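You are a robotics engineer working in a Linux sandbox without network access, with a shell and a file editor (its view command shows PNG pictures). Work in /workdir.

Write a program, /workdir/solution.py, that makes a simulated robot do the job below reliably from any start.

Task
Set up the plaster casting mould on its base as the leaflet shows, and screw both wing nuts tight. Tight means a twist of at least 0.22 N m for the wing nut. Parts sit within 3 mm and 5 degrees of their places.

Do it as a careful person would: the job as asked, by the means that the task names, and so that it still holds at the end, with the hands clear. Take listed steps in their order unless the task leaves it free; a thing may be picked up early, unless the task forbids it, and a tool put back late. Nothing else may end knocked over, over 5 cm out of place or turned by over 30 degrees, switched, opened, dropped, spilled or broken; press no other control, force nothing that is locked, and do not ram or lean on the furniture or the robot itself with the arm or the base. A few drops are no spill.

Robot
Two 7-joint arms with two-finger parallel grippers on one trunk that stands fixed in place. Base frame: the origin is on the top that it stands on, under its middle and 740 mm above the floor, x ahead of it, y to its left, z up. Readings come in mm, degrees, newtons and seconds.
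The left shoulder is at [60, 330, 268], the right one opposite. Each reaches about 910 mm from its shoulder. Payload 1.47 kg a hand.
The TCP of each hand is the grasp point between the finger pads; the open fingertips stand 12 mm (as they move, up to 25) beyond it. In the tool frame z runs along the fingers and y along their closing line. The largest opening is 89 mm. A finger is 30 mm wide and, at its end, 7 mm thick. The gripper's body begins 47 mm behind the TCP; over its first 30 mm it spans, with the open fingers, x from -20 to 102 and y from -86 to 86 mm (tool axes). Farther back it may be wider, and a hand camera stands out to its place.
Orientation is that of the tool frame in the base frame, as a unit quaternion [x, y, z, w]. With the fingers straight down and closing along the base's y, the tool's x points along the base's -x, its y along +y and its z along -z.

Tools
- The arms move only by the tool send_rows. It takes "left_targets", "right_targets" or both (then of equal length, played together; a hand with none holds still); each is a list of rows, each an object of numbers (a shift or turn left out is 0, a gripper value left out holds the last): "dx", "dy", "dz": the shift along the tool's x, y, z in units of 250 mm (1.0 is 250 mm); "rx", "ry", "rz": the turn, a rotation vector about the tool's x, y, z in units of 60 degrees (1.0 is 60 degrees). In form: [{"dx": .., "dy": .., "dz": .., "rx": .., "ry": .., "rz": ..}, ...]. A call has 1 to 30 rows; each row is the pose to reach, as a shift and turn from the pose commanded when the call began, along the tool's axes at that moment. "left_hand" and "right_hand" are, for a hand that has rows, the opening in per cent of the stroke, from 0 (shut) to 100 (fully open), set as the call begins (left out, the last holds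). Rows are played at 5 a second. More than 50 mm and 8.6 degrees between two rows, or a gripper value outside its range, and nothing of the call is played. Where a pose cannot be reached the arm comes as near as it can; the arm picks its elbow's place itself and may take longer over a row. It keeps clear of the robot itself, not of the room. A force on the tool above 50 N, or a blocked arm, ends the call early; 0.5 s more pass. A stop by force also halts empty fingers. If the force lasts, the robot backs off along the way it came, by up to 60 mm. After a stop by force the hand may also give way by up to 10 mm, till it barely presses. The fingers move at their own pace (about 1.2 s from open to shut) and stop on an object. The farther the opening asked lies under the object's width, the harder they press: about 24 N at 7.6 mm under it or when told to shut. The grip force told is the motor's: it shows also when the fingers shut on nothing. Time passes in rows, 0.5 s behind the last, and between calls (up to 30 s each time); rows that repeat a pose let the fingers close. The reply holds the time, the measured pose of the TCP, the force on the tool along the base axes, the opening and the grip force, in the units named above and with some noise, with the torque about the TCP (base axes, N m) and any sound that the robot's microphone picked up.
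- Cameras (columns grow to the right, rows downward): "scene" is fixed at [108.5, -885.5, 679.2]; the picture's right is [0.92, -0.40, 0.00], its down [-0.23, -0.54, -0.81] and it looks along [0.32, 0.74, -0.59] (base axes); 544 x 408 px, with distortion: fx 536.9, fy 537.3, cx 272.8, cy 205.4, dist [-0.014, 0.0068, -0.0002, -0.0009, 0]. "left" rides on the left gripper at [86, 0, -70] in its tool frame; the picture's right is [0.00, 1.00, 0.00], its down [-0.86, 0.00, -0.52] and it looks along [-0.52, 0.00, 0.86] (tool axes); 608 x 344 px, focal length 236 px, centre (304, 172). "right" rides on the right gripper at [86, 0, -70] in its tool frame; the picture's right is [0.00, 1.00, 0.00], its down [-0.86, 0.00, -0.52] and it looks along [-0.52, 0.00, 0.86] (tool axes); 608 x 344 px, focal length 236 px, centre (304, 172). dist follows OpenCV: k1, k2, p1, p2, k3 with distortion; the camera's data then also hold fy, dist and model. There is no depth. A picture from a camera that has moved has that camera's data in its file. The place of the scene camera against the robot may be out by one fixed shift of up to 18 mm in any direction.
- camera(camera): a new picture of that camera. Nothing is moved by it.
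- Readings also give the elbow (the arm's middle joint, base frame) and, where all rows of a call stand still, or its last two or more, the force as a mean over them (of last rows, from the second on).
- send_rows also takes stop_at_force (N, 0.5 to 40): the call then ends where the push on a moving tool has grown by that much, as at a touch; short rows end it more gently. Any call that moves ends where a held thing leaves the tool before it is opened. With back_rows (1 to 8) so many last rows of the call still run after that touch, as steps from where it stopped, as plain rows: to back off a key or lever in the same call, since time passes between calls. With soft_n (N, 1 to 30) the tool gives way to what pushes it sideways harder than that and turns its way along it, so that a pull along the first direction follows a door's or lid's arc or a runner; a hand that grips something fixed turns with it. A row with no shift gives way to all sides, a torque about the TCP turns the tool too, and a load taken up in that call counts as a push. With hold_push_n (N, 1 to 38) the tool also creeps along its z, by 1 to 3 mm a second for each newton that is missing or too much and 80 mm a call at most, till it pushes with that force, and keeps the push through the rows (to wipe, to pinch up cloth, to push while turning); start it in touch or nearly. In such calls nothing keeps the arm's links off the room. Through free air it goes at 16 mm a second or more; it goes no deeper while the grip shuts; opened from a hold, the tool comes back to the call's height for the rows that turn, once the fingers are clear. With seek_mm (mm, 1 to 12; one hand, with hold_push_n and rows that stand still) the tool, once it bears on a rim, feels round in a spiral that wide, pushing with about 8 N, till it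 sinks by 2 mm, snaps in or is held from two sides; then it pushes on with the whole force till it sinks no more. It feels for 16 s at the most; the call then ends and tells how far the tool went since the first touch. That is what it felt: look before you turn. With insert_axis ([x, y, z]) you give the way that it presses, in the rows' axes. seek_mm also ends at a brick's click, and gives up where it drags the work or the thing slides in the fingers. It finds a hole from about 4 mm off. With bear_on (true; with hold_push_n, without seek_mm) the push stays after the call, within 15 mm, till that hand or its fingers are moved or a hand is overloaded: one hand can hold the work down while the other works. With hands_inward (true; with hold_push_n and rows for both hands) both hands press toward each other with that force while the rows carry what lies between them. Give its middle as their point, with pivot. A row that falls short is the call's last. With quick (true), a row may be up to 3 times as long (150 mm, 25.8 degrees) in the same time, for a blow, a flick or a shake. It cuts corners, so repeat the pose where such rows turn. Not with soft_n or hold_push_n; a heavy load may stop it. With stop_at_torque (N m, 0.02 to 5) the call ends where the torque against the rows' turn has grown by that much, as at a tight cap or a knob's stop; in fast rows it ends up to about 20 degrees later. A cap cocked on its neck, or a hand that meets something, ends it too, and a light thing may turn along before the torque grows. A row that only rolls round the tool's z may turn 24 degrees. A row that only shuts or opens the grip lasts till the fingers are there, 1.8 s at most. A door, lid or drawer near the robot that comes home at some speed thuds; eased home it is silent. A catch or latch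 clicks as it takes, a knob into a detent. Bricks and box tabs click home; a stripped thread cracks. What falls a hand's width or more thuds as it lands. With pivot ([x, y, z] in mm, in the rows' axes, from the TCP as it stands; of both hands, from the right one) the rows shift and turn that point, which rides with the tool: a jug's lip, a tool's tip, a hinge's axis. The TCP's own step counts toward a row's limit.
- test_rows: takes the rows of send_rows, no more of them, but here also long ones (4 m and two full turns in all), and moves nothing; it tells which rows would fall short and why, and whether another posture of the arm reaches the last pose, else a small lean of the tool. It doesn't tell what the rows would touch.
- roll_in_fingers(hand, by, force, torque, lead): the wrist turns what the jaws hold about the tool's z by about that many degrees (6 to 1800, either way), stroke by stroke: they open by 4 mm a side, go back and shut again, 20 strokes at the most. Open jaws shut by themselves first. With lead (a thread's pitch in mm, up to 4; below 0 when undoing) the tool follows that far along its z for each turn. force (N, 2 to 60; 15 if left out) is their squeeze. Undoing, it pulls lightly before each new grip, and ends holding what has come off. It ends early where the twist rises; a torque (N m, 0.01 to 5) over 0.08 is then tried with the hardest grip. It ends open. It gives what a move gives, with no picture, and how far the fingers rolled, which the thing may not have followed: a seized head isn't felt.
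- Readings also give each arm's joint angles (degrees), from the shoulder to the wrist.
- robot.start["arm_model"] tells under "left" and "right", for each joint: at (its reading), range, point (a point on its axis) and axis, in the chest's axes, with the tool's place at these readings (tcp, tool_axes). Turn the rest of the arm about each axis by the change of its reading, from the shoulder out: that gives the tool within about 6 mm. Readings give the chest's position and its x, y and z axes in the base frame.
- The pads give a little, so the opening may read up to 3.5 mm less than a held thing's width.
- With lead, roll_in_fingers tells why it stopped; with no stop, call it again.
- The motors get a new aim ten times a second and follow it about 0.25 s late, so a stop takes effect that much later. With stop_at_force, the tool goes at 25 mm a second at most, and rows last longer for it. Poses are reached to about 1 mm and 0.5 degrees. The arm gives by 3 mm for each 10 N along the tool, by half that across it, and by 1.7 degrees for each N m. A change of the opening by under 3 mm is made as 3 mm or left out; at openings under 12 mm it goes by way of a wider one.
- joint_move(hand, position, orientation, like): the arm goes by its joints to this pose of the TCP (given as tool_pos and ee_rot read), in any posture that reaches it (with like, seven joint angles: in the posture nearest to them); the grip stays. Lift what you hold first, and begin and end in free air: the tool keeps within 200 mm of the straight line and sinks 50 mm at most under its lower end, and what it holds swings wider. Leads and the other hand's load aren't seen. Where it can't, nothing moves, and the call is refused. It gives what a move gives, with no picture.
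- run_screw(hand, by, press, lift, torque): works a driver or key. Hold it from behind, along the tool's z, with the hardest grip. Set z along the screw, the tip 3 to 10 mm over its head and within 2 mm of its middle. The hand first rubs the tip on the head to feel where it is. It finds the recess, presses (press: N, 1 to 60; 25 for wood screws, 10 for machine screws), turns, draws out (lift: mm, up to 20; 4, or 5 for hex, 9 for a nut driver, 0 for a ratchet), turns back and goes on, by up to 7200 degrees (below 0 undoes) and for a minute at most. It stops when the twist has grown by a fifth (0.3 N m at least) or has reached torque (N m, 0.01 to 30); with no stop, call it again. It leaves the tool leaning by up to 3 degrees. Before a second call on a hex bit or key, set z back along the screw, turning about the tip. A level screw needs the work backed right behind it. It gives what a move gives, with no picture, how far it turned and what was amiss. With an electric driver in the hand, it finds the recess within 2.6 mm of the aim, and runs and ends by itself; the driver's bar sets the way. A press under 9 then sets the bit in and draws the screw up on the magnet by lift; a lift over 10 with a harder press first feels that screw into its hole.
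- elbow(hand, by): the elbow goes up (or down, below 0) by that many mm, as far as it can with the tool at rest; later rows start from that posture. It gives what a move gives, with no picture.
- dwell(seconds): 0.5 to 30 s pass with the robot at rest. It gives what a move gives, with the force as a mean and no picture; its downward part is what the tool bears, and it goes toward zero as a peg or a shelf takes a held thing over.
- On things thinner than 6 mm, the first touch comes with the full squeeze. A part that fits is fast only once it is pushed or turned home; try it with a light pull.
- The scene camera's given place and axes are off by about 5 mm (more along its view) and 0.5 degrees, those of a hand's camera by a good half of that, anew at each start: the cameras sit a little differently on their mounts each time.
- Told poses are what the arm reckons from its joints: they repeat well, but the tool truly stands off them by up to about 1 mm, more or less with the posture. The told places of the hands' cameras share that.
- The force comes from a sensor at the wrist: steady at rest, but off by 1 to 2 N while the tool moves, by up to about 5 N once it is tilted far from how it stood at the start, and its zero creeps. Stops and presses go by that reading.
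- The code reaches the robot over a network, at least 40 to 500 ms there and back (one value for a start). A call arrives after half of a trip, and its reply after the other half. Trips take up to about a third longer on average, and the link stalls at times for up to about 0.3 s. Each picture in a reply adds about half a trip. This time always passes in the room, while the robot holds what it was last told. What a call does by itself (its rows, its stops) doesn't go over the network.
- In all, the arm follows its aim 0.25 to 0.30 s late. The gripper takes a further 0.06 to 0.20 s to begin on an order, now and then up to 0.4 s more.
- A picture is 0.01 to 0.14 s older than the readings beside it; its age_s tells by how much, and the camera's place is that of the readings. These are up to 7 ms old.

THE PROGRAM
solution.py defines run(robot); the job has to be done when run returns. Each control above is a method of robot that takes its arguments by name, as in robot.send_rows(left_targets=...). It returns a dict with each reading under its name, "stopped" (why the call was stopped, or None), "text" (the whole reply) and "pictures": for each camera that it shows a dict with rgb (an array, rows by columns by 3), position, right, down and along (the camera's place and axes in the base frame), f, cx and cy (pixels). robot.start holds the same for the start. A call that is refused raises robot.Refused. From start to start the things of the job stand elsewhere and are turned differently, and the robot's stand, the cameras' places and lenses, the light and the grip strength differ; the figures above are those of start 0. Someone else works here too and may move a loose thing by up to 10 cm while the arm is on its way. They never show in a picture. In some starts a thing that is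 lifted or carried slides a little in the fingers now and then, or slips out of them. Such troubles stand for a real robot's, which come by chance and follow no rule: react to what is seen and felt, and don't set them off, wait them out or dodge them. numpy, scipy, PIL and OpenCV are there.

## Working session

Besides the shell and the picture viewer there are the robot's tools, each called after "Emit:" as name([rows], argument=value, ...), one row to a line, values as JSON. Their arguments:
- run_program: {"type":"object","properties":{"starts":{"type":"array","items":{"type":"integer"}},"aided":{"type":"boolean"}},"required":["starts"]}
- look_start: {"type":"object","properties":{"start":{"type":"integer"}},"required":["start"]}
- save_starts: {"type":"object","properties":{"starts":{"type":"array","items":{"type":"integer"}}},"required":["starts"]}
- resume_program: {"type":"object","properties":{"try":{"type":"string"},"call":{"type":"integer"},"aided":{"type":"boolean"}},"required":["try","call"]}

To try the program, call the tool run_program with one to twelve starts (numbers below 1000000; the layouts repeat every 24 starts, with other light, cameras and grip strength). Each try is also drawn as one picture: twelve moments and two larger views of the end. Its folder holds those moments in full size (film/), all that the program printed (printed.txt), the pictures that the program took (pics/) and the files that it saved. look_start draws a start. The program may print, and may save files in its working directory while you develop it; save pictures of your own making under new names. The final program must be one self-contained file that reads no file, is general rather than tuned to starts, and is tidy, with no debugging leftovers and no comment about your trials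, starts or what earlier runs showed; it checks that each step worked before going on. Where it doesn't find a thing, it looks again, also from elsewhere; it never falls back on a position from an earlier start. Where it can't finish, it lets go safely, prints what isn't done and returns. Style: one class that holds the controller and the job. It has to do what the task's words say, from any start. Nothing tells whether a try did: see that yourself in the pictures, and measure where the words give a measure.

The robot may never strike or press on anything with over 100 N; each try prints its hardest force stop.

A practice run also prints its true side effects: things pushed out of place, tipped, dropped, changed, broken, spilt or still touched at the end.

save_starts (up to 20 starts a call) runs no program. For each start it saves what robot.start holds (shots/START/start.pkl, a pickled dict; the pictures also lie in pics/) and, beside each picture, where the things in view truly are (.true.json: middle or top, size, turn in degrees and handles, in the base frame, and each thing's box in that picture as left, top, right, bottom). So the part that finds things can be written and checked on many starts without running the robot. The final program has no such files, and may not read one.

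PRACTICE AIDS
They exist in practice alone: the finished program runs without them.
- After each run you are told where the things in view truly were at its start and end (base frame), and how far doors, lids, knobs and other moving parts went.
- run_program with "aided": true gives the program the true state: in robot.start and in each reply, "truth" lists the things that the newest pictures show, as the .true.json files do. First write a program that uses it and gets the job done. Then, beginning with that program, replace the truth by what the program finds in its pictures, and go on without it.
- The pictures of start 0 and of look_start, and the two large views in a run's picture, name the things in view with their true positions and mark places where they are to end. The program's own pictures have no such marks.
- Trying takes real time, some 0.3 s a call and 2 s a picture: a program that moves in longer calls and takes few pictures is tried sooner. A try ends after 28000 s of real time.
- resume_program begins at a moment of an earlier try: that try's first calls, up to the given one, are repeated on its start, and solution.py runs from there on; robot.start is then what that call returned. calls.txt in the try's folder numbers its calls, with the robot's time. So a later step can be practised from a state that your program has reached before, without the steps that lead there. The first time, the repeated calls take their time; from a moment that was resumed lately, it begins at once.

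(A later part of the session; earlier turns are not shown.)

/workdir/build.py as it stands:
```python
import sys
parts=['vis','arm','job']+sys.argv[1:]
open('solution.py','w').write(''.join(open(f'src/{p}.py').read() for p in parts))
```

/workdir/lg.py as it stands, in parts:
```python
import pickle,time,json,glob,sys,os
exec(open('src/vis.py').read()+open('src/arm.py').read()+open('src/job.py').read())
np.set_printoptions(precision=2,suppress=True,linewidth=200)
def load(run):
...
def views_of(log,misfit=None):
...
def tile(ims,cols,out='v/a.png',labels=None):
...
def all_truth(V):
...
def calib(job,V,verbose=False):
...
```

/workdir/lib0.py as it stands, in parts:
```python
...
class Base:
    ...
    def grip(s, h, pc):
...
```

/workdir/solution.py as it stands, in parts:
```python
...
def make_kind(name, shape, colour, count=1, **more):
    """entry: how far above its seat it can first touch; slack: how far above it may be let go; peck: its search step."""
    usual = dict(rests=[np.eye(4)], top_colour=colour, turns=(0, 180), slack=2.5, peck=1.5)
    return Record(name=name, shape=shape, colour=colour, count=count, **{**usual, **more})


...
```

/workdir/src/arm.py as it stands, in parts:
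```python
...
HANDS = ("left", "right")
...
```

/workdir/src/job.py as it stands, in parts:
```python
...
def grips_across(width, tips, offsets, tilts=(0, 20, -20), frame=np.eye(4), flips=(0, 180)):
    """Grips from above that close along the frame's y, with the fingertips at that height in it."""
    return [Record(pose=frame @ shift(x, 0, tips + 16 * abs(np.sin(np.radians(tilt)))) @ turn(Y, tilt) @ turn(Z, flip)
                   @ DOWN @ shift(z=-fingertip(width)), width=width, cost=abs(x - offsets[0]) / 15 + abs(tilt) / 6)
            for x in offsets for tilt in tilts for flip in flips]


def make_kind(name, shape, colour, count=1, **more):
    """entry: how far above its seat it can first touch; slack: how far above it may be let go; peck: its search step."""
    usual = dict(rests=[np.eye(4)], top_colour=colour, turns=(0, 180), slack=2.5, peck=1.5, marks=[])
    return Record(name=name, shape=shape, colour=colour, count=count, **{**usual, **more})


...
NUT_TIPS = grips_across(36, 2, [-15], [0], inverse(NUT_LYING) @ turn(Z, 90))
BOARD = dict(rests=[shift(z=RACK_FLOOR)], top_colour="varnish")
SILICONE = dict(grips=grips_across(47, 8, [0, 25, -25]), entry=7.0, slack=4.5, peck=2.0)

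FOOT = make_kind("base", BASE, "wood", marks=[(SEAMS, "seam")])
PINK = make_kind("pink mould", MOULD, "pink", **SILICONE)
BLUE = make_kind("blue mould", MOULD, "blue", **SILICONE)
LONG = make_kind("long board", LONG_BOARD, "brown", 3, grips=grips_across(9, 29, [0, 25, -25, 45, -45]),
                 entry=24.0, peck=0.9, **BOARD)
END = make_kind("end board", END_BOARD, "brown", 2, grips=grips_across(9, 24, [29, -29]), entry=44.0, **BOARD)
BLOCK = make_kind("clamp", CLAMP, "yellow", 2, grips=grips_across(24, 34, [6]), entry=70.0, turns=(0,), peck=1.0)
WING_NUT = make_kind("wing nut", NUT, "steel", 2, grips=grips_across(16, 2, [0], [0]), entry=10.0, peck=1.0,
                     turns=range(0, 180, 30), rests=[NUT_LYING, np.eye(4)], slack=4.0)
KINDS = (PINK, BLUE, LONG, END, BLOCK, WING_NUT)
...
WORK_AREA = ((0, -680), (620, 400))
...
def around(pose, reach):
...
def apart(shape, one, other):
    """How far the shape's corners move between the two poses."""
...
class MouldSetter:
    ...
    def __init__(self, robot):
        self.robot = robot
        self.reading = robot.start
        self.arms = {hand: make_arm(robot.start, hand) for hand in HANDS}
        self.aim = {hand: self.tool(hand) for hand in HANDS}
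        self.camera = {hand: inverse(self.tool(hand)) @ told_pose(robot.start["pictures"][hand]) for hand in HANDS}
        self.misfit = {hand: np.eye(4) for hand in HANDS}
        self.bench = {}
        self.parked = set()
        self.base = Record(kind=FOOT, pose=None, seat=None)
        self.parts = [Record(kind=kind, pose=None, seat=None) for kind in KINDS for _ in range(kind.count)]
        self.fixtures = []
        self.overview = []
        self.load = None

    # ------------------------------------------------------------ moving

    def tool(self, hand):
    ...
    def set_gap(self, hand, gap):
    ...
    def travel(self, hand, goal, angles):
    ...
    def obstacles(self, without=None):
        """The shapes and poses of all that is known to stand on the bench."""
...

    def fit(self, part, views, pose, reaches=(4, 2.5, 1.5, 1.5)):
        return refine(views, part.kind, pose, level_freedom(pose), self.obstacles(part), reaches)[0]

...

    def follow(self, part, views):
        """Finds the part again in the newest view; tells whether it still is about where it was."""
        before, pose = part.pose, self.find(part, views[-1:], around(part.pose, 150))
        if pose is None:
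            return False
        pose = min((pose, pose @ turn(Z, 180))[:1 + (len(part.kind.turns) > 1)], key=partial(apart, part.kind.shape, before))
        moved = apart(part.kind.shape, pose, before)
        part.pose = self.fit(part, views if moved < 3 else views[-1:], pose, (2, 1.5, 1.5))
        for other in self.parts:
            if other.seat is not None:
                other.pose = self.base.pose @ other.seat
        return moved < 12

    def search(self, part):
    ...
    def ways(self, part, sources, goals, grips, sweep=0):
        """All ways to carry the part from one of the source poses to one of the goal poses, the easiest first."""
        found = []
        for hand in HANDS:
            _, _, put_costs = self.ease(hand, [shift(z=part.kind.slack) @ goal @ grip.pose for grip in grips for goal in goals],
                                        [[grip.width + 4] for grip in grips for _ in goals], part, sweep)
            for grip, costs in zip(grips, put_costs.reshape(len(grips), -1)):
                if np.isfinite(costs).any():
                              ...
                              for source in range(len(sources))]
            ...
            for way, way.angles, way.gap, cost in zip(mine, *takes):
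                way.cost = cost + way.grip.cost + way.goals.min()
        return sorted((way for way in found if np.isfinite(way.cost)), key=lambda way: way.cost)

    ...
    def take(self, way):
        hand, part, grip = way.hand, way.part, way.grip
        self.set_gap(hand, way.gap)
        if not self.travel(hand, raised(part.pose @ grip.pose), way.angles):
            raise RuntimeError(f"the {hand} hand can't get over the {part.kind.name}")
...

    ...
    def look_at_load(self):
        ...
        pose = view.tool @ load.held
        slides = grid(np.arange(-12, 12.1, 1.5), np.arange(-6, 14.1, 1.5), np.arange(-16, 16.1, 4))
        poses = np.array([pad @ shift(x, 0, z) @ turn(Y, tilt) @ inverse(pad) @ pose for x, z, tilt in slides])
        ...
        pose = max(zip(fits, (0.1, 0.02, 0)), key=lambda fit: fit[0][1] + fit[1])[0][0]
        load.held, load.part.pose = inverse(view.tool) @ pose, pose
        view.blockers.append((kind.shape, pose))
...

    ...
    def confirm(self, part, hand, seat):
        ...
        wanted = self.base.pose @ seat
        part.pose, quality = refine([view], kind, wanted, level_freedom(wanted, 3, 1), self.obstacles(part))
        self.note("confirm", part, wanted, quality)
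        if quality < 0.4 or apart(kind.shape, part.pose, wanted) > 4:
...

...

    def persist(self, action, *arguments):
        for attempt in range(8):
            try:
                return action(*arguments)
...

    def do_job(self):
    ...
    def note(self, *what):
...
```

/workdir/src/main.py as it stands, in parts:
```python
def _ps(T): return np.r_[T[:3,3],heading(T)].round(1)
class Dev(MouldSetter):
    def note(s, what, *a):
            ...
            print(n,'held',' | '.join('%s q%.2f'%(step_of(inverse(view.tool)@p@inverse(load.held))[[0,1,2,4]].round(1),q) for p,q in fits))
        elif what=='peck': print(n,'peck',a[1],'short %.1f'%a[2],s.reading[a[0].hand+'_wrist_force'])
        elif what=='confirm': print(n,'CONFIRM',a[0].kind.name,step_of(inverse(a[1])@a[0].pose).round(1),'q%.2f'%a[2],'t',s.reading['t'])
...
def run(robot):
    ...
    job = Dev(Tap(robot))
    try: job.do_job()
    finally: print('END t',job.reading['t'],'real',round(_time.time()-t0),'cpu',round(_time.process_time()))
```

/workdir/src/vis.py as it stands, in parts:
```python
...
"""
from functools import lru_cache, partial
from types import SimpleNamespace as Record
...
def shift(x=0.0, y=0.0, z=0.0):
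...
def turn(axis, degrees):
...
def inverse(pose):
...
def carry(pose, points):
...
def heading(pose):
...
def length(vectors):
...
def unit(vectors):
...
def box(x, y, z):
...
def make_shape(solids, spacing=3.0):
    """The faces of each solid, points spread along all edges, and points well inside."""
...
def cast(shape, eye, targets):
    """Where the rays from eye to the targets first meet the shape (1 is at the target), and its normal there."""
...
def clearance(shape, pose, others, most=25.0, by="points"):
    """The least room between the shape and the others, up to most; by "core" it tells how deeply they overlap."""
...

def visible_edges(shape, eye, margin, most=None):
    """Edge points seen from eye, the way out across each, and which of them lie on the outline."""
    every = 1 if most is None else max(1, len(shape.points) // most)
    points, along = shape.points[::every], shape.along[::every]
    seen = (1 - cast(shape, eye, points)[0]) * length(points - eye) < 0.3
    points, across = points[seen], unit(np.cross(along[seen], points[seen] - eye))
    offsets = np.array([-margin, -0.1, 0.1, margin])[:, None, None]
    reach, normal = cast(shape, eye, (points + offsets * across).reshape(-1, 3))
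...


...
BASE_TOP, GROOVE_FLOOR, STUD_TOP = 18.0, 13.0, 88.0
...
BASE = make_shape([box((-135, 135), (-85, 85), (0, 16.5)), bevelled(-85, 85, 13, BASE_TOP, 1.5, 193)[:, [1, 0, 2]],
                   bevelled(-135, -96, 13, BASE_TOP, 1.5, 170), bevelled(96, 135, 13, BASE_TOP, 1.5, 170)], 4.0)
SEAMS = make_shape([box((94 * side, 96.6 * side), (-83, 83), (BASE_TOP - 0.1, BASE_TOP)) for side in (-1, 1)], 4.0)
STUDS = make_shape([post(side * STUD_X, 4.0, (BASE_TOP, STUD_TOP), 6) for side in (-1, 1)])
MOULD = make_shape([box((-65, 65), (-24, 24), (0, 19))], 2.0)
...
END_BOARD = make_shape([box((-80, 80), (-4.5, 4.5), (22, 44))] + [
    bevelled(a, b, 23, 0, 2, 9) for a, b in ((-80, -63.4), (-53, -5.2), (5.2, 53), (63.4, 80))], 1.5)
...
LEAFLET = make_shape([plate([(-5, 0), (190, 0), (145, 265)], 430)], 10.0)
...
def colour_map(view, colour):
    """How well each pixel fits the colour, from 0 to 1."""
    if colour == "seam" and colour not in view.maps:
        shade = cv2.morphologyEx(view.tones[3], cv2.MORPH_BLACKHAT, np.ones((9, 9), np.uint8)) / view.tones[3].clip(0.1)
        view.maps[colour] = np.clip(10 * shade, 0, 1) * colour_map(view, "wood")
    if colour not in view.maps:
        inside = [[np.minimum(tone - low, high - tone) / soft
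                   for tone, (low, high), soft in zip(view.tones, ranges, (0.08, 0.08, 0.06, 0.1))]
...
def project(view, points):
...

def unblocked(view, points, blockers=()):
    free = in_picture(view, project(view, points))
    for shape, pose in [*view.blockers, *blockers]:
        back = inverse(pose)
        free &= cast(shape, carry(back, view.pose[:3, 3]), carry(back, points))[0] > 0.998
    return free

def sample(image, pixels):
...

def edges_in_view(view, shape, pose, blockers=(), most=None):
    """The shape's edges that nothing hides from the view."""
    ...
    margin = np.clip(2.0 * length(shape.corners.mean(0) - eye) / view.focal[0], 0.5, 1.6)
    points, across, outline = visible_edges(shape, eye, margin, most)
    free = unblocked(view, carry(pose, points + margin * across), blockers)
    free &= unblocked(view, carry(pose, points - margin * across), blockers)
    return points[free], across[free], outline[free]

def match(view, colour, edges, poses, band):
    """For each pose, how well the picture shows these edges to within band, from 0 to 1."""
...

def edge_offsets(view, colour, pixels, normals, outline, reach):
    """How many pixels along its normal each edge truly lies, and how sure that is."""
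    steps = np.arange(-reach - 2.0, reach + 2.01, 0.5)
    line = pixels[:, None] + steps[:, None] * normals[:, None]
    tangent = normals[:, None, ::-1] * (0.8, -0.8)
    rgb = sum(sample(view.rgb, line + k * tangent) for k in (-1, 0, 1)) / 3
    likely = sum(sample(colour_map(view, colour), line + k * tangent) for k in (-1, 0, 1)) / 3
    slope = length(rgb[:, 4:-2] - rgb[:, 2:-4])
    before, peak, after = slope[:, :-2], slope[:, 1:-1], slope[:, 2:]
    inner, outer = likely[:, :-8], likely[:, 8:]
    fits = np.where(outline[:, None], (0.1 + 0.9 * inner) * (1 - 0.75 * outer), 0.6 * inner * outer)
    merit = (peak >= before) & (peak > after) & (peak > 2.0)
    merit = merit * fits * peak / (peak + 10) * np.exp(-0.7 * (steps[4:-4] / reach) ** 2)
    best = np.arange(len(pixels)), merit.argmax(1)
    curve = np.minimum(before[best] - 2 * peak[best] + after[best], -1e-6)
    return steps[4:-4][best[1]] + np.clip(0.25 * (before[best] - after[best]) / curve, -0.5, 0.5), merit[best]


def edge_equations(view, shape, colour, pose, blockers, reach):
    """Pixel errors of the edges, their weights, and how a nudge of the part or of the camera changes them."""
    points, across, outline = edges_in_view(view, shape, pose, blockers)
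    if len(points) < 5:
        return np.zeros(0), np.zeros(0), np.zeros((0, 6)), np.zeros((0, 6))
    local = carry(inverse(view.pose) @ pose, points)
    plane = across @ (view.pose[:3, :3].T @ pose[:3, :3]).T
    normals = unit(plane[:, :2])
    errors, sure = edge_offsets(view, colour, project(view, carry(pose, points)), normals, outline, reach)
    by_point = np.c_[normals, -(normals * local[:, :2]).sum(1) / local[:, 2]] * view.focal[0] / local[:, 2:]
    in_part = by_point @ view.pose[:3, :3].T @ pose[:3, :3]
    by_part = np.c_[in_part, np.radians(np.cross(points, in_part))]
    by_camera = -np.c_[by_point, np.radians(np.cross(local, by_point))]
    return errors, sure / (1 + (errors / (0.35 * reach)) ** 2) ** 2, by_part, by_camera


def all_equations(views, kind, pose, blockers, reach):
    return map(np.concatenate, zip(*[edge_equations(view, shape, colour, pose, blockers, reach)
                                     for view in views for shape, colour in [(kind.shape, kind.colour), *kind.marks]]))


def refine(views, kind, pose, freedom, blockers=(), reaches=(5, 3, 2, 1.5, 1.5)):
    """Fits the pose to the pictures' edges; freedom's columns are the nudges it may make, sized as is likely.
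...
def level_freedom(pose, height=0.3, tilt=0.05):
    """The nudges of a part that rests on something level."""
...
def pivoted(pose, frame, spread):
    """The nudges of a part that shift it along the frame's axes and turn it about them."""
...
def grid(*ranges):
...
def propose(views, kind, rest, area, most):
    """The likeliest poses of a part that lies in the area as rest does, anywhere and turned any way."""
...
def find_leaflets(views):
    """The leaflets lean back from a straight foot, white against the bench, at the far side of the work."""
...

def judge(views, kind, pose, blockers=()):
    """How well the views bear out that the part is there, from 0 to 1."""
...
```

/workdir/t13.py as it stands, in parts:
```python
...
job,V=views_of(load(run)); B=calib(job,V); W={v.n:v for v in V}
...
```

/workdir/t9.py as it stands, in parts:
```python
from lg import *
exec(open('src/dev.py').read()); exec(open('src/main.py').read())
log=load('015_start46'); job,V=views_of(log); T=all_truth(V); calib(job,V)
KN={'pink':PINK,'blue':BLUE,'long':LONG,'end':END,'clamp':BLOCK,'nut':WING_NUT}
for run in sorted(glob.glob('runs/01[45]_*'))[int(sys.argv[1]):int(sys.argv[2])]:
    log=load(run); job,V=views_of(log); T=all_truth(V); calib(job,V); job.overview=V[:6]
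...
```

```bash
cd /workdir; python - <<'E'
s=open('src/vis.py').read()
s=s.replace('''SEAMS = make_shape([box((94 * side, 96.6 * side), (-83, 83), (BASE_TOP - 0.1, BASE_TOP)) for side in (-1, 1)], 4.0)
''','''SEAMS = np.array([(x, y, BASE_TOP - 0.7) for x in (-95.3, 95.3) for y in range(-80, 81, 4) if abs(abs(y) - 29) < 21 or abs(y) > 66])
''')
a=s.index('    if colour == "seam"'); b=s.index('    if colour not in view.maps:\n        inside')
s=s[:a]+s[b:]
a=s.index('def edge_offsets('); b=s.index('def refine(')
s=s[:a]+'''def edge_offsets(view, colour, pixels, normals, outline, reach):
    """How many pixels along its normal each edge truly lies, and how sure that is. With no outline they are dark seams."""
    steps = np.arange(-reach - 2.0, reach + 2.01, 0.5)
    line = pixels[:, None] + steps[:, None] * normals[:, None]
    tangent = normals[:, None, ::-1] * (0.8, -0.8)
    rgb = sum(sample(view.rgb, line + k * tangent) for k in (-1, 0, 1)) / 3
    likely = sum(sample(colour_map(view, colour), line + k * tangent) for k in (-1, 0, 1)) / 3
    inner, outer = likely[:, :-8], likely[:, 8:]
    if outline is None:
        slope, fits = length(rgb[:, :-6] + rgb[:, 6:]) - 2 * length(rgb[:, 3:-3]), inner * outer
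    else:
        slope = length(rgb[:, 4:-2] - rgb[:, 2:-4])
        fits = np.where(outline[:, None], (0.1 + 0.9 * inner) * (1 - 0.75 * outer), 0.6 * inner * outer)
    before, peak, after = slope[:, :-2], slope[:, 1:-1], slope[:, 2:]
    merit = (peak >= before) & (peak > after) & (peak > 2.0)
    merit = merit * fits * peak / (abs(peak) + 10) * np.exp(-0.7 * (steps[4:-4] / reach) ** 2)
    best = np.arange(len(pixels)), merit.argmax(1)
    curve = np.minimum(before[best] - 2 * peak[best] + after[best], -1e-6)
    return steps[4:-4][best[1]] + np.clip(0.25 * (before[best] - after[best]) / curve, -0.5, 0.5), merit[best]


def edge_equations(view, colour, edges, pose, reach):
    """Pixel errors of the edges, their weights, and how a nudge of the part or of the camera changes them."""
    points, across, outline = edges
    if len(points) < 5:
        return np.zeros(0), np.zeros(0), np.zeros((0, 6)), np.zeros((0, 6))
    local = carry(inverse(view.pose) @ pose, points)
    plane = across @ (view.pose[:3, :3].T @ pose[:3, :3]).T
    normals = unit(plane[:, :2])
    errors, sure = edge_offsets(view, colour, project(view, carry(pose, points)), normals, outline, reach)
    by_point = np.c_[normals, -(normals * local[:, :2]).sum(1) / local[:, 2]] * view.focal[0] / local[:, 2:]
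    in_part = by_point @ view.pose[:3, :3].T @ pose[:3, :3]
    by_part = np.c_[in_part, np.radians(np.cross(points, in_part))]
    by_camera = -np.c_[by_point, np.radians(np.cross(local, by_point))]
    return errors, sure / (1 + (errors / (0.35 * reach)) ** 2) ** 2, by_part, by_camera


def all_equations(views, kind, pose, blockers, reach):
    equations = []
    for view in views:
        equations.append(edge_equations(view, kind.colour, edges_in_view(view, kind.shape, pose, blockers), pose, reach))
        if kind.shape is BASE:
            seams = SEAMS[unblocked(view, carry(pose, SEAMS), blockers)]
            across = unit(np.cross(Y, seams - carry(inverse(pose), view.pose[:3, 3])))
            equations.append(edge_equations(view, kind.colour, (seams, across, None), pose, reach))
    return map(np.concatenate, zip(*equations))


'''+s[b:]
a=s.index('def judge(')
s=s[:a]+'''def judge(views, kind, poses, blockers=()):
    """How well the views bear out that the part is there, from 0 to 1, for poses that lie near the first."""
    scores, weights = [np.zeros(len(poses))], [2.0]
    for view in views:
        edges = edges_in_view(view, kind.shape, poses[0], blockers)
        if len(edges[0]) >= 10:
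            band = max(1.6 * length(poses[0][:3, 3] - view.pose[:3, 3]) / view.focal[0], 0.9)
            scores.append(match(view, kind.colour, edges, np.asarray(poses), band))
            weights.append(min(len(edges[0]), 60) / band)
    return np.average(scores, 0, weights)


def settle(views, kind, pose, frame, steps, blockers=()):
    """The best of the poses that these nudges in the frame's axes lead to."""
    nudges = np.tile(np.eye(4), (len(steps) + 1, 1, 1))
    nudges[1:, :3, 3], nudges[1:, :3, :3] = steps[:, :3], Rotation.from_rotvec(steps[:, 3:], degrees=True).as_matrix()
    poses = frame @ nudges @ inverse(frame) @ pose
    return poses[np.argmax(judge(views, kind, poses, blockers) - 0.001 * np.r_[0, length(steps)])]
'''
s=s.replace('''def visible_edges(shape, eye, margin, most=None):''','def visible_edges(shape, eye, margin):')
s=s.replace('''    every = 1 if most is None else max(1, len(shape.points) // most)
    points, along = shape.points[::every], shape.along[::every]
    seen = (1 - cast(shape, eye, points)[0]) * length(points - eye) < 0.3
    points, across = points[seen], unit(np.cross(along[seen], points[seen] - eye))
''','''    seen = (1 - cast(shape, eye, shape.points)[0]) * length(shape.points - eye) < 0.3
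    points, across = shape.points[seen], unit(np.cross(shape.along[seen], shape.points[seen] - eye))
''')
s=s.replace("blockers=(), most=None):","blockers=()):").replace("visible_edges(shape, eye, margin, most)","visible_edges(shape, eye, margin)")
s=s.replace('''        back = inverse(pose)
        free &= cast(shape, carry(back, view.pose[:3, 3]), carry(back, points))[0] > 0.998
''','''        eye, targets = carry(inverse(pose), view.pose[:3, 3]), carry(inverse(pose), points)
        near = free & (length(np.cross(unit(targets - eye), shape.middle - eye)) < shape.radius)
        if near.any():
            free[near] = cast(shape, eye, targets[near])[0] > 0.998
''')
s=s.replace('''    free = unblocked(view, carry(pose, points + margin * across), blockers)
    free &= unblocked(view, carry(pose, points - margin * across), blockers)
''','''    sides = carry(pose, np.vstack([points - margin * across, points + margin * across]))
    free = unblocked(view, sides, blockers).reshape(2, -1).all(0)
''')
open('src/vis.py','w').write(s)

s=open('src/job.py').read()
s=s.replace(', marks=[])',')').replace(', marks=[(SEAMS, "seam")])',')')
a=s.index('    def fit(self'); b=s.index('    def follow(')
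s=s[:a]+'''    def fit(self, part, views, pose):
        """The pose near the given one that fits the views best, for a part that rests on something level."""
        kind, others = part.kind, self.obstacles(part)
        frame = shift(*carry(pose, kind.shape.middle)) @ turn(Z, heading(pose))
        steps = grid(np.arange(-12, 13, 1.5), np.arange(-3, 4, 1.5), [0], [0], [0], np.arange(-3, 4) * 90 / kind.shape.radius)
        pose = settle(views, kind, pose, frame, steps, others)
        return refine(views, kind, pose, level_freedom(pose), others, (3, 2, 1.5))[0]

    def find(self, part, views, area):
        """The pose in the area that the views bear out best for the part, where nothing else stands; or None."""
        kind, others = part.kind, self.obstacles(part)
        solid = [] if part is self.base else others
        guesses = [pose for rest in kind.rests for pose in propose(views, kind, rest, area, 3 + kind.count)]
        guesses = [pose for pose in guesses if clearance(kind.shape, pose, solid, 0, "core") > -1.5]
        guesses = sorted(guesses, key=lambda pose: -judge(views, kind, [pose], others)[0])[:3]
        poses = [self.fit(part, views, pose) for pose in [part.pose, *guesses] if pose is not None]
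        scores = [judge(views, kind, [pose], others)[0] for pose in poses]
        if part.pose is not None:
            scores[0] += 0.04
        self.note("find", part, poses, scores)
        return poses[np.argmax(scores)] if max(scores, default=0) > 0.5 else None

'''+s[b:]
s=s.replace('''        part.pose = self.fit(part, views if moved < 3 else views[-1:], pose, (2, 1.5, 1.5))
''','''        views = views if moved < 2 else views[-1:]
        part.pose = refine(views, part.kind, pose, level_freedom(pose), self.obstacles(part), (2, 1.5, 1.5))[0]
''')
s=s.replace('''        pose = min((pose, pose @ turn(Z, 180))[:1 + (len(part.kind.turns) > 1)], key=partial(apart, part.kind.shape, before))
''','''        pose = min([pose @ turn(Z, yaw) for yaw in part.kind.turns if yaw % 180 == 0], key=partial(apart, part.kind.shape, before))
''')
s=s.replace("turns=range(0, 180, 30)","turns=range(0, 360, 30)")
a=s.index("        slides = grid(np.arange(-12"); b=s.index("        load.held, load.part.pose = inverse(view.tool)")
s=s[:a]+'''        kept = refine([view], kind, pose, pivoted(pose, pad, (0.1, 1, 0.1, 0.05, 0.1, 0.3)), reaches=(4, 2, 1.5))[0]
        slides = grid(np.arange(-12, 13, 1.2), [0], np.arange(-6, 15, 1.5), [0], np.arange(-15, 16, 2.5), [0])
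        fits = [refine([view], kind, start, pivoted(start, pad, (1, 1, 1, 0.05, 1, 0.3)), reaches=(3, 2, 1.5, 1.5))[0]
                for start in (kept, settle([view], kind, kept, pad, slides))]
        scores = [judge([view], kind, [fit])[0] for fit in fits]
        self.note("held", load, view, [(kept, judge([view], kind, [kept])[0]), *zip(fits, scores)])
        pose = fits[int(scores[1] > scores[0] + 0.02)]
'''+s[b:]
s=s.replace('''        part.pose, quality = refine([view], kind, wanted, level_freedom(wanted, 3, 1), self.obstacles(part))
''','''        pose = self.fit(part, [view], wanted)
        part.pose, quality = refine([view], kind, pose, level_freedom(pose, 3, 0.5), self.obstacles(part))
''')
s=s.replace("cost=abs(x - offsets[0]) / 15 + abs(tilt) / 6)","cost=abs(x - offsets[0]) / 15 + abs(tilt) / 6,\n                   setbacks=dict.fromkeys(HANDS, 0))")
s=s.replace("way.cost = cost + way.grip.cost + way.goals.min()","way.cost = cost + way.grip.cost + way.goals.min() + 3 * self.setbacks[hand, id(way.grip)] + (hand in self.parked)")
s=s.replace(",\n                   setbacks=dict.fromkeys(HANDS, 0))",")")
s=s.replace("        self.load = None\n\n    # ---","        self.load = None\n        self.setbacks = Counter()\n\n    # ---",1)
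s=s.replace('''        self.set_gap(hand, way.gap)
        if not self.travel(''','''        self.setbacks[hand, id(grip)] += 1
        self.set_gap(hand, way.gap)
        if not self.travel(''')
s=s.replace('''    def persist(self, action, *arguments):
''','''    def persist(self, action, *arguments):
        self.setbacks.clear()
''')
s=s.replace('''END = make_kind("end board", END_BOARD, "brown", 2, grips=grips_across(9, 24, [29, -29]), entry=44.0, **BOARD)''',
'''END = make_kind("end board", END_BOARD, "brown", 2, grips=grips_across(9, 24, [29, -29]), entry=44.0, **BOARD)''')
s=s.replace("cost=abs(x - offsets[0]) / 15 + abs(tilt) / 6)","cost=abs(x) / 15 + abs(tilt) / 6 + 2 * (x * (flip - 90) < -2000))")
open('src/job.py','w').write(s)
s=open('src/vis.py').read().replace("from functools","from collections import Counter\nfrom functools")
open('src/vis.py','w').write(s)
s=open('lg.py').read()
open('lg.py','w').write(s)
E
cat > t15.py <<'E'
from lg import *
exec(open('src/dev.py').read()); exec(open('src/main.py').read())
KN={'pink':PINK,'blue':BLUE,'long':LONG,'end':END,'clamp':BLOCK,'nut':WING_NUT}
for run in sorted(glob.glob('runs/01[45]_*'))[int(sys.argv[1]):int(sys.argv[2])]:
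    log=load(run); job,V=views_of(log); T=all_truth(V); calib(job,V); S=[]
    job.note=lambda w,part,poses,scores: S.append('%s %s'%(part.kind.name[:3],'/'.join('%.0f'%(100*x) for x in sorted(scores)[::-1][:3])))
    job.fixtures=[(LEAFLET,p) for p in find_leaflets(V[:6])]; t0=time.time()
    job.base.pose=job.find(job.base,V[:6],WORK_AREA)
    for part in job.parts: part.pose=job.find(part,V[:6],WORK_AREA)
    print(run[-7:],'%.1fs'%(time.time()-t0),'worst %.1f'%max(99 if p.pose is None else min(length(carry(p.pose,p.kind.shape.middle)-carry(t,p.kind.shape.middle)) for n,t in T if KN.get(n) is p.kind) for p in job.parts),' '.join(S))
E
(python t15.py 0 7 > /tmp/a.txt &  python t15.py 7 14 > /tmp/b.txt; wait); cat /tmp/a.txt /tmp/b.txt; python t13.py 016_start12 | cut -c1-20,85-200 | head -22
```

```text
_start0 7.4s worst 0.9 bas 88/52/47 pin 88/60/54 blu 88/57/54 lon 70/67/64 lon 67/64/46 lon 64/38 end 53/49/37 end 52/34 cla 88/87/56 cla 87/56/46 win 73/71/53 win 71/53/48
start15 9.3s worst 1.6 bas 88/57/55 pin 86/59/56 blu 82/68/51 lon 69/69/64 lon 69/64/46 lon 64/46 end 53/51/37 end 55 cla 85/83/56 cla 83/49/39 win 78/75/48 win 75/58/47
start17 8.5s worst 2.1 bas 93/66/60 pin 83/59/52 blu 84/57/56 lon 70/67/65 lon 67/65/51 lon 65/41 end 64/55 end 68 cla 84/82/53 cla 82/53/41 win 78/77/58 win 77/58/57
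_start8 9.2s worst 1.4 bas 82/65/56 pin 87/63/54 blu 91/62/60 lon 70/63/62 lon 63/62/46 lon 62/46/45 end 65/54/37 end 61 cla 85/73/49 cla 73/49/49 win 80/76/53 win 76/54/53
start25 10.7s worst 99.0 bas 93/64/61 pin 81/62/50 blu 95/65/56 lon 67/65/61 lon 65/61/39 lon 61/42 end 49/45/35 end 49/45/35 cla 84/77/52 cla 77/42/40 win 80/74/52 win 74/52/49
start27 11.0s worst 99.0 bas 81/59/55 pin 87/64/54 blu 93/69/60 lon 68/67/64 lon 67/64/45 lon 64/45 end 51/50/35 end 50/35/35 cla 80/77/46 cla 77/46/39 win 74/72/57 win 72/57/48
start29 8.8s worst 99.0 bas 91/63/56 pin 82/57/55 blu 90/58/55 lon 68/67/63 lon 67/63/47 lon 63/47 end 53 end  cla 87/81/54 cla 81/52/37 win 80/76/61 win 76/61/55
start30 6.9s worst 99.0 bas 86/60/49 pin 84/58/56 blu 89/64/46 lon 67/65/61 lon 65/61/43 lon 61/43 end 50/46/38 end 49 cla 90/77/60 cla 77/46/44 win 75/68/50 win 68/50/48
start34 10.1s worst 0.8 bas 91/55/54 pin 85/63/55 blu 92/63/61 lon 69/66/62 lon 66/62/51 lon 62/39/31 end 59/56/36 end 69/40 cla 86/78/51 cla 82/53/34 win 77/75/56 win 75/56/55
start38 8.7s worst 1.7 bas 82/55/52 pin 86/66/53 blu 89/58/46 lon 70/66/64 lon 66/64/48 lon 64 end 65/58 end 56 cla 88/88/66 cla 88/66/49 win 74/72/58 win 72/58/54
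start42 10.2s worst 99.0 bas 90/61/51 pin 75/48/43 blu 93/68/59 lon 60/59/55 lon 59/55/41 lon 55/41 end 48/46/35 end 48/46/35 cla 82/82/63 cla 82/63/53 win 63/63/56 win 63/56/48
start43 10.3s worst 1.6 bas 90/56/54 pin 72/52/50 blu 88/63/60 lon 70/64/63 lon 64/63/44 lon 63/44 end 53/50/37 end 54/38 cla 86/70/47 cla 70/46/39 win 72/71/58 win 71/58/48
start44 9.8s worst 1.4 bas 92/63/53 pin 95/67/58 blu 96/68/60 lon 74/73/64 lon 73/64/47 lon 64 end 57/52 end 59 cla 86/49/44 cla 60/36/26 win 81/81/57 win 81/57/53
start46 9.1s worst 1.8 bas 91/60/59 pin 86/66/56 blu 94/67/61 lon 76/71/62 lon 71/62/47 lon 62 end 57/52 end 58 cla 88/86/68 cla 86/68/61 win 75/74/66 win 74/66/55
{'left': (array([ 230.22, -0.3 , -0.25])), 'right': (array([ 238.81, -118.38,   -0.  ,   85.12]), array([ 2.47,  2.95, -1.16,  0.1 , -0.
45 r blue   [-0.   0se [ 238.9 -118.3    0.    85. ] q0.97 base [ 239.  -118.3    0.    85. ] q0.97
47 r blue   [-0.  -0se [ 238.9 -117.8    0.1   85.1] q0.98 base [ 238.9 -117.8    0.1   85.1] q0.98
65 l blue   [-0.   0se [ 238.1 -118.3   -0.    85.1] q0.94 base [ 238.2 -118.2   -0.    85. ] q0.95
67 l blue   [-0.   0se [ 238.2 -117.6   -0.2   85.1] q0.95 base [ 238.2 -117.6   -0.2   85.1] q0.95
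84 l pink   [ 0.   0se [ 238.  -119.3   -0.    85. ] q0.92 base [ 238.  -119.1    0.    85.1] q0.95
86 l pink   [ 0.   0se [ 238.1 -117.6    0.3   85. ] q0.95 base [ 238.1 -117.6    0.3   85. ] q0.95
103 l long   [-0.   ase [ 238.3 -118.4    0.1   85.1] q0.97 base [ 238.3 -118.4    0.1   85.1] q0.97
105 l long   [-0.   ase [ 238.3 -117.1    0.2   85.1] q0.94 base [ 238.3 -117.1    0.2   85.1] q0.93
109 l long   [-0.   ase [ 238.2 -117.2    0.2   85. ] q0.94 base [ 238.2 -117.2    0.2   85. ] q0.94
154 l long   [-0.  1 238.5 -118.     0.1   85. ] q0.93 base [ 238.5 -117.9    0.1   85. ] q0.93
156 l long   [-0.   ase [ 237.9 -117.2    0.3   85.1] q0.95 base [ 237.9 -117.2    0.3   85.1] q0.95
160 l long   [ 0.   ase [ 238.  -117.8    0.4   85. ] q0.86 base [ 238.  -117.7    0.5   85. ] q0.87
206 r long   [-0.   ase [ 238.5 -118.5    0.1   85. ] q0.90 base [ 238.5 -118.1    0.2   85. ] q0.97
208 r long   [-0.   ase [ 239.  -118.8    0.    85. ] q0.91 base [ 239.2 -116.8   -0.    85. ] q0.90
212 r long   [-0.   ase [ 239.1 -118.9    0.    85.1] q0.88 base [ 239.3 -116.8    0.    85. ] q0.88
268 r end b  [-0.   ase [ 238.6 -118.    -0.1   84.9] q0.81 base [ 238.6 -118.    -0.1   84.9] q0.82
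270 r end b  [ 0.   ase [ 238.7 -117.5   -0.    85. ] q0.90 base [ 238.7 -117.5   -0.    85. ] q0.91
274 r end b  [ 0.   ase [ 238.8 -117.8    0.1   85. ] q0.95 base [ 238.8 -117.8    0.1   85. ] q0.94
291 r end b  [ 0.   ase [ 239.1 -118.4    0.3   84.9] q0.57 base [ 240.3 -118.5    0.3   85. ] q0.77
293 r end b  [ 0.   ase [ 238.4 -118.7    0.1   85. ] q0.92 base [ 238.4 -118.7    0.1   85. ] q0.92
297 r end b  [ 0.   ase [ 238.6 -118.2    0.4   85. ] q0.92 base [ 238.7 -118.     0.1   85. ] q0.88
```

```bash
cd /workdir; python - <<'E'
s=open('src/job.py').read()
s=s.replace("slack=2.5, peck=1.5)","slack=2.5, peck=1.5, sure=0.6)")
s=s.replace('top_colour="varnish")','top_colour="varnish", sure=0.42)')
s=s.replace("max(scores, default=0) > 0.5","max(scores, default=0) > kind.sure")
s=s.replace("area, 3 + kind.count)","area, 2 + 3 * kind.count)")
a=s.index("        before, pose = part.pose, self.find("); b=s.index("        for other in self.parts:\n            if other.seat")
s=s[:a]+'''        kind, before, others = part.kind, part.pose, self.obstacles(part)
        found = self.find(part, views[-1:], around(before, 150))
        if found is None:
            return False
        found = min([found @ turn(Z, yaw) for yaw in kind.turns if yaw % 180 == 0], key=partial(apart, kind.shape, before))
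        kept = refine(views, kind, before, level_freedom(before), others, (4, 2.5, 1.5, 1.5))[0]
        better = judge(views[-1:], kind, [found], others)[0] - judge(views[-1:], kind, [kept], others)[0]
        part.pose = found if better > 0.04 else kept
        self.note("follow", part, better)
'''+s[b:]
s=s.replace("        return moved < 12\n","        return apart(kind.shape, part.pose, before) < 12\n")
open('src/job.py','w').write(s)
s=open('src/main.py').read()
s=s.replace("        elif what=='peck'","        elif what=='follow': print(n,'   follow',_ps(a[0].pose),'%.2f'%a[1])\n        elif what=='peck'")
s=s.replace("    try: job.do_job()\n    finally: print('END t',job.reading['t'],'real',round(_time.time()-t0),'cpu',round(_time.process_time()))",
"""    out=_sys.stdout; _sys.stdout=open('log.txt','w',buffering=1)
    try: job.do_job()
    except Exception:
        import traceback; traceback.print_exc(file=_sys.stdout); print('CRASH',file=out)
    _sys.stdout=out
    print('END t',job.reading['t'],'real',round(_time.time()-t0),'cpu',round(_time.process_time()),'setbacks',open('log.txt').read().count('Setback'))""")
open('src/main.py','w').write(s)
E
python build.py dev main; (python t15.py 4 8 > /tmp/a.txt &  python t15.py 10 11 > /tmp/b.txt; wait); cat /tmp/a.txt /tmp/b.txt | cut -c1-30
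```

```text
start25 11.4s worst 1.5 bas 93
start27 11.4s worst 2.2 bas 81
start29 9.8s worst 99.0 bas 91
start30 11.2s worst 1.7 bas 86
start42 11.2s worst 3.6 bas 90
```

Emit:
run_program(starts=[12,1,8,5], aided=true)

```text
start 12: the program ran to its end; ended at 638 s after 376 calls; force stops 0; side effects: none; picture: runs/017_start12/film.png
truly, at the start (base frame, mm): mould base middle [238.0, -119.0, 44.0], turned -95.0 degrees; pink bead mould middle [278.0, 67.0, 10.0], turned -2.0 degrees; blue dentil mould middle [225.0, 188.0, 10.0], turned 167.0 degrees; long board middle [417.0, -115.0, 31.0], turned -90.0 degrees; long board middle [457.0, -115.0, 31.0], turned -90.0 degrees; long board middle [497.0, -115.0, 31.0], turned -90.0 degrees; end board middle [280.0, -304.0, 28.0], turned 0.0 degrees; clamp block middle [379.0, -397.0, 27.0], turned 124.0 degrees; end board middle [280.0, -346.0, 28.0], turned 0.0 degrees; clamp block middle [452.0, -249.0, 27.0], turned 163.0 degrees; wing nut middle [484.0, 117.0, 8.0], turned 160.0 degrees; wing nut middle [419.0, 33.0, 8.0], turned 124.0 degrees; mould leaflet middle [624.0, -115.0, 133.0], turned -90.0 degrees
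truly, at the end (base frame, mm): mould base middle [238.0, -119.0, 44.0], turned -95.0 degrees; pink bead mould middle [210.0, -117.0, 28.0], turned -95.0 degrees; blue dentil mould middle [268.0, -121.0, 28.0], turned -95.0 degrees; long board middle [296.0, -124.0, 38.0], turned 85.0 degrees; long board middle [180.0, -114.0, 38.0], turned -95.0 degrees; long board middle [239.0, -118.0, 38.0], turned 85.0 degrees; end board middle [232.0, -189.0, 40.0], turned -5.0 degrees; clamp block middle [379.0, -397.0, 27.0], turned 124.0 degrees; end board middle [282.0, -345.0, 28.0], turned 0.0 degrees; clamp block middle [452.0, -249.0, 27.0], turned 163.0 degrees; wing nut middle [484.0, 117.0, 8.0], turned 160.0 degrees; wing nut middle [419.0, 33.0, 8.0], turned 124.0 degrees; mould leaflet middle [624.0, -115.0, 133.0], turned -90.0 degrees
CRASH
END t 637.9 real 377 cpu 72 setbacks 8

start 1: the program ran to its end; ended at 579 s after 302 calls; force stops 0; side effects: none; picture: runs/017_start1/film.png
truly, at the start (base frame, mm): mould base middle [209.0, -118.0, 44.0], turned 14.0 degrees; pink bead mould middle [404.0, 217.0, 10.0], turned -93.0 degrees; blue dentil mould middle [116.0, 84.0, 10.0], turned -173.0 degrees; long board middle [417.0, -115.0, 31.0], turned -90.0 degrees; long board middle [457.0, -115.0, 31.0], turned -90.0 degrees; long board middle [497.0, -115.0, 31.0], turned -90.0 degrees; end board middle [280.0, -304.0, 28.0], turned 0.0 degrees; clamp block middle [345.0, -404.0, 27.0], turned 148.0 degrees; end board middle [280.0, -346.0, 28.0], turned 0.0 degrees; clamp block middle [520.0, -378.0, 27.0], turned -121.0 degrees; wing nut middle [445.0, 72.0, 8.0], turned -58.0 degrees; wing nut middle [387.0, 34.0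, 8.0], turned 163.0 degrees; mould leaflet middle [624.0, -115.0, 133.0], turned -90.0 degrees
truly, at the end (base frame, mm): mould base middle [210.0, -117.0, 44.0], turned 14.0 degrees; pink bead mould middle [203.0, -89.0, 28.0], turned -166.0 degrees; blue dentil mould middle [217.0, -146.0, 28.0], turned 13.0 degrees; long board middle [223.0, -174.0, 38.0], turned 14.0 degrees; long board middle [195.0, -61.0, 38.0], turned 14.0 degrees; long board middle [209.0, -117.0, 38.0], turned 14.0 degrees; end board middle [280.0, -303.0, 28.0], turned 0.0 degrees; clamp block middle [345.0, -404.0, 27.0], turned 148.0 degrees; end board middle [280.0, -346.0, 28.0], turned 0.0 degrees; clamp block middle [520.0, -378.0, 27.0], turned -121.0 degrees; wing nut middle [445.0, 72.0, 8.0], turned -58.0 degrees; wing nut middle [387.0, 34.0, 8.0], turned 163.0 degrees; mould leaflet middle [624.0, -115.0, 133.0], turned -90.0 degrees
CRASH
END t 578.7 real 306 cpu 56 setbacks 9

start 8: the program ran to its end; ended at 431 s after 183 calls; force stops 0; side effects: none; picture: runs/017_start8/film.png
truly, at the start (base frame, mm): mould base middle [273.0, -283.0, 44.0], turned -91.0 degrees; pink bead mould middle [469.0, -55.0, 10.0], turned 107.0 degrees; blue dentil mould middle [224.0, -21.0, 10.0], turned -25.0 degrees; long board middle [417.0, -265.0, 31.0], turned -90.0 degrees; long board middle [457.0, -265.0, 31.0], turned -90.0 degrees; long board middle [497.0, -265.0, 31.0], turned -90.0 degrees; end board middle [280.0, -454.0, 28.0], turned 0.0 degrees; clamp block middle [265.0, -554.0, 27.0], turned -23.0 degrees; end board middle [280.0, -496.0, 28.0], turned 0.0 degrees; clamp block middle [481.0, -499.0, 27.0], turned -140.0 degrees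; wing nut middle [298.0, 70.0, 8.0], turned -43.0 degrees; wing nut middle [357.0, 63.0, 8.0], turned -129.0 degrees; dimmer knob middle [320.0, 140.0, 7.0], turned -90.0 degrees; dimmer knob middle [320.0, 194.0, 7.0], turned -90.0 degrees; mould leaflet middle [624.0, -265.0, 133.0], turned -90.0 degrees
truly, at the end (base frame, mm): mould base middle [273.0, -282.0, 44.0], turned -91.0 degrees; pink bead mould middle [469.0, -54.0, 10.0], turned 106.0 degrees; blue dentil mould middle [302.0, -283.0, 28.0], turned 89.0 degrees; long board middle [417.0, -265.0, 31.0], turned -90.0 degrees; long board middle [457.0, -265.0, 31.0], turned -90.0 degrees; long board middle [497.0, -265.0, 31.0], turned -90.0 degrees; end board middle [280.0, -454.0, 28.0], turned 0.0 degrees; clamp block middle [265.0, -554.0, 27.0], turned -23.0 degrees; end board middle [280.0, -496.0, 28.0], turned 0.0 degrees; clamp block middle [481.0, -499.0, 27.0], turned -140.0 degrees; wing nut middle [298.0, 70.0, 8.0], turned -43.0 degrees; wing nut middle [357.0, 63.0, 8.0], turned -129.0 degrees; dimmer knob middle [320.0, 140.0, 7.0], turned -90.0 degrees; mould leaflet middle [624.0, -265.0, 133.0], turned -90.0 degrees; dimmer knob middle [260.0, 140.0, 7.0], turned -90.0 degrees; dimmer knob middle [320.0, 194.0, 7.0], turned -90.0 degrees
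CRASH
END t 430.9 real 192 cpu 25 setbacks 9

start 5: the program ran to its end; ended at 1208 s after 596 calls; force stops 0; side effects: none; picture: runs/017_start5/film.png
truly, at the start (base frame, mm): mould base middle [235.0, -200.0, 44.0], turned -88.0 degrees; pink bead mould middle [363.0, -12.0, 10.0], turned -6.0 degrees; blue dentil mould middle [129.0, 84.0, 10.0], turned 176.0 degrees; long board middle [417.0, -215.0, 31.0], turned -90.0 degrees; long board middle [457.0, -215.0, 31.0], turned -90.0 degrees; long board middle [497.0, -215.0, 31.0], turned -90.0 degrees; end board middle [280.0, -404.0, 28.0], turned 0.0 degrees; clamp block middle [390.0, -363.0, 27.0], turned 96.0 degrees; end board middle [280.0, -446.0, 28.0], turned 0.0 degrees; clamp block middle [461.0, -434.0, 27.0], turned 93.0 degrees; wing nut middle [489.0, -59.0, 8.0], turned 47.0 degrees; wing nut middle [372.0, -112.0, 8.0], turned -156.0 degrees; mould leaflet middle [627.0, -222.0, 133.0], turned -90.0 degrees; dimmer knob middle [320.0, 190.0, 7.0], turned -90.0 degrees; dimmer knob middle [260.0, 190.0, 7.0], turned -90.0 degrees
truly, at the end (base frame, mm): mould base middle [235.0, -202.0, 44.0], turned -88.0 degrees; pink bead mould middle [206.0, -203.0, 28.0], turned 92.0 degrees; blue dentil mould middle [264.0, -201.0, 28.0], turned 92.0 degrees; long board middle [235.0, -202.0, 38.0], turned 92.0 degrees; long board middle [293.0, -200.0, 38.0], turned 92.0 degrees; long board middle [177.0, -204.0, 38.0], turned -88.0 degrees; end board middle [237.0, -273.0, 40.0], turned 2.0 degrees; clamp block middle [238.0, -299.0, 45.0], turned 92.0 degrees; end board middle [232.0, -132.0, 40.0], turned -178.0 degrees; clamp block middle [232.0, -105.0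, 45.0], turned -88.0 degrees; wing nut middle [489.0, -59.0, 8.0], turned 47.0 degrees; wing nut middle [372.0, -112.0, 8.0], turned -156.0 degrees; grid frame middle [363.0, 444.0, 4.0], turned -90.0 degrees; cover plate middle [447.0, 437.0, 10.0], turned -90.0 degrees; dimmer knob middle [260.0, 190.0, 7.0], turned -90.0 degrees; dimmer knob middle [320.0, 244.0, 7.0], turned -90.0 degrees
CRASH
END t 1208.0 real 640 cpu 107 setbacks 23
```

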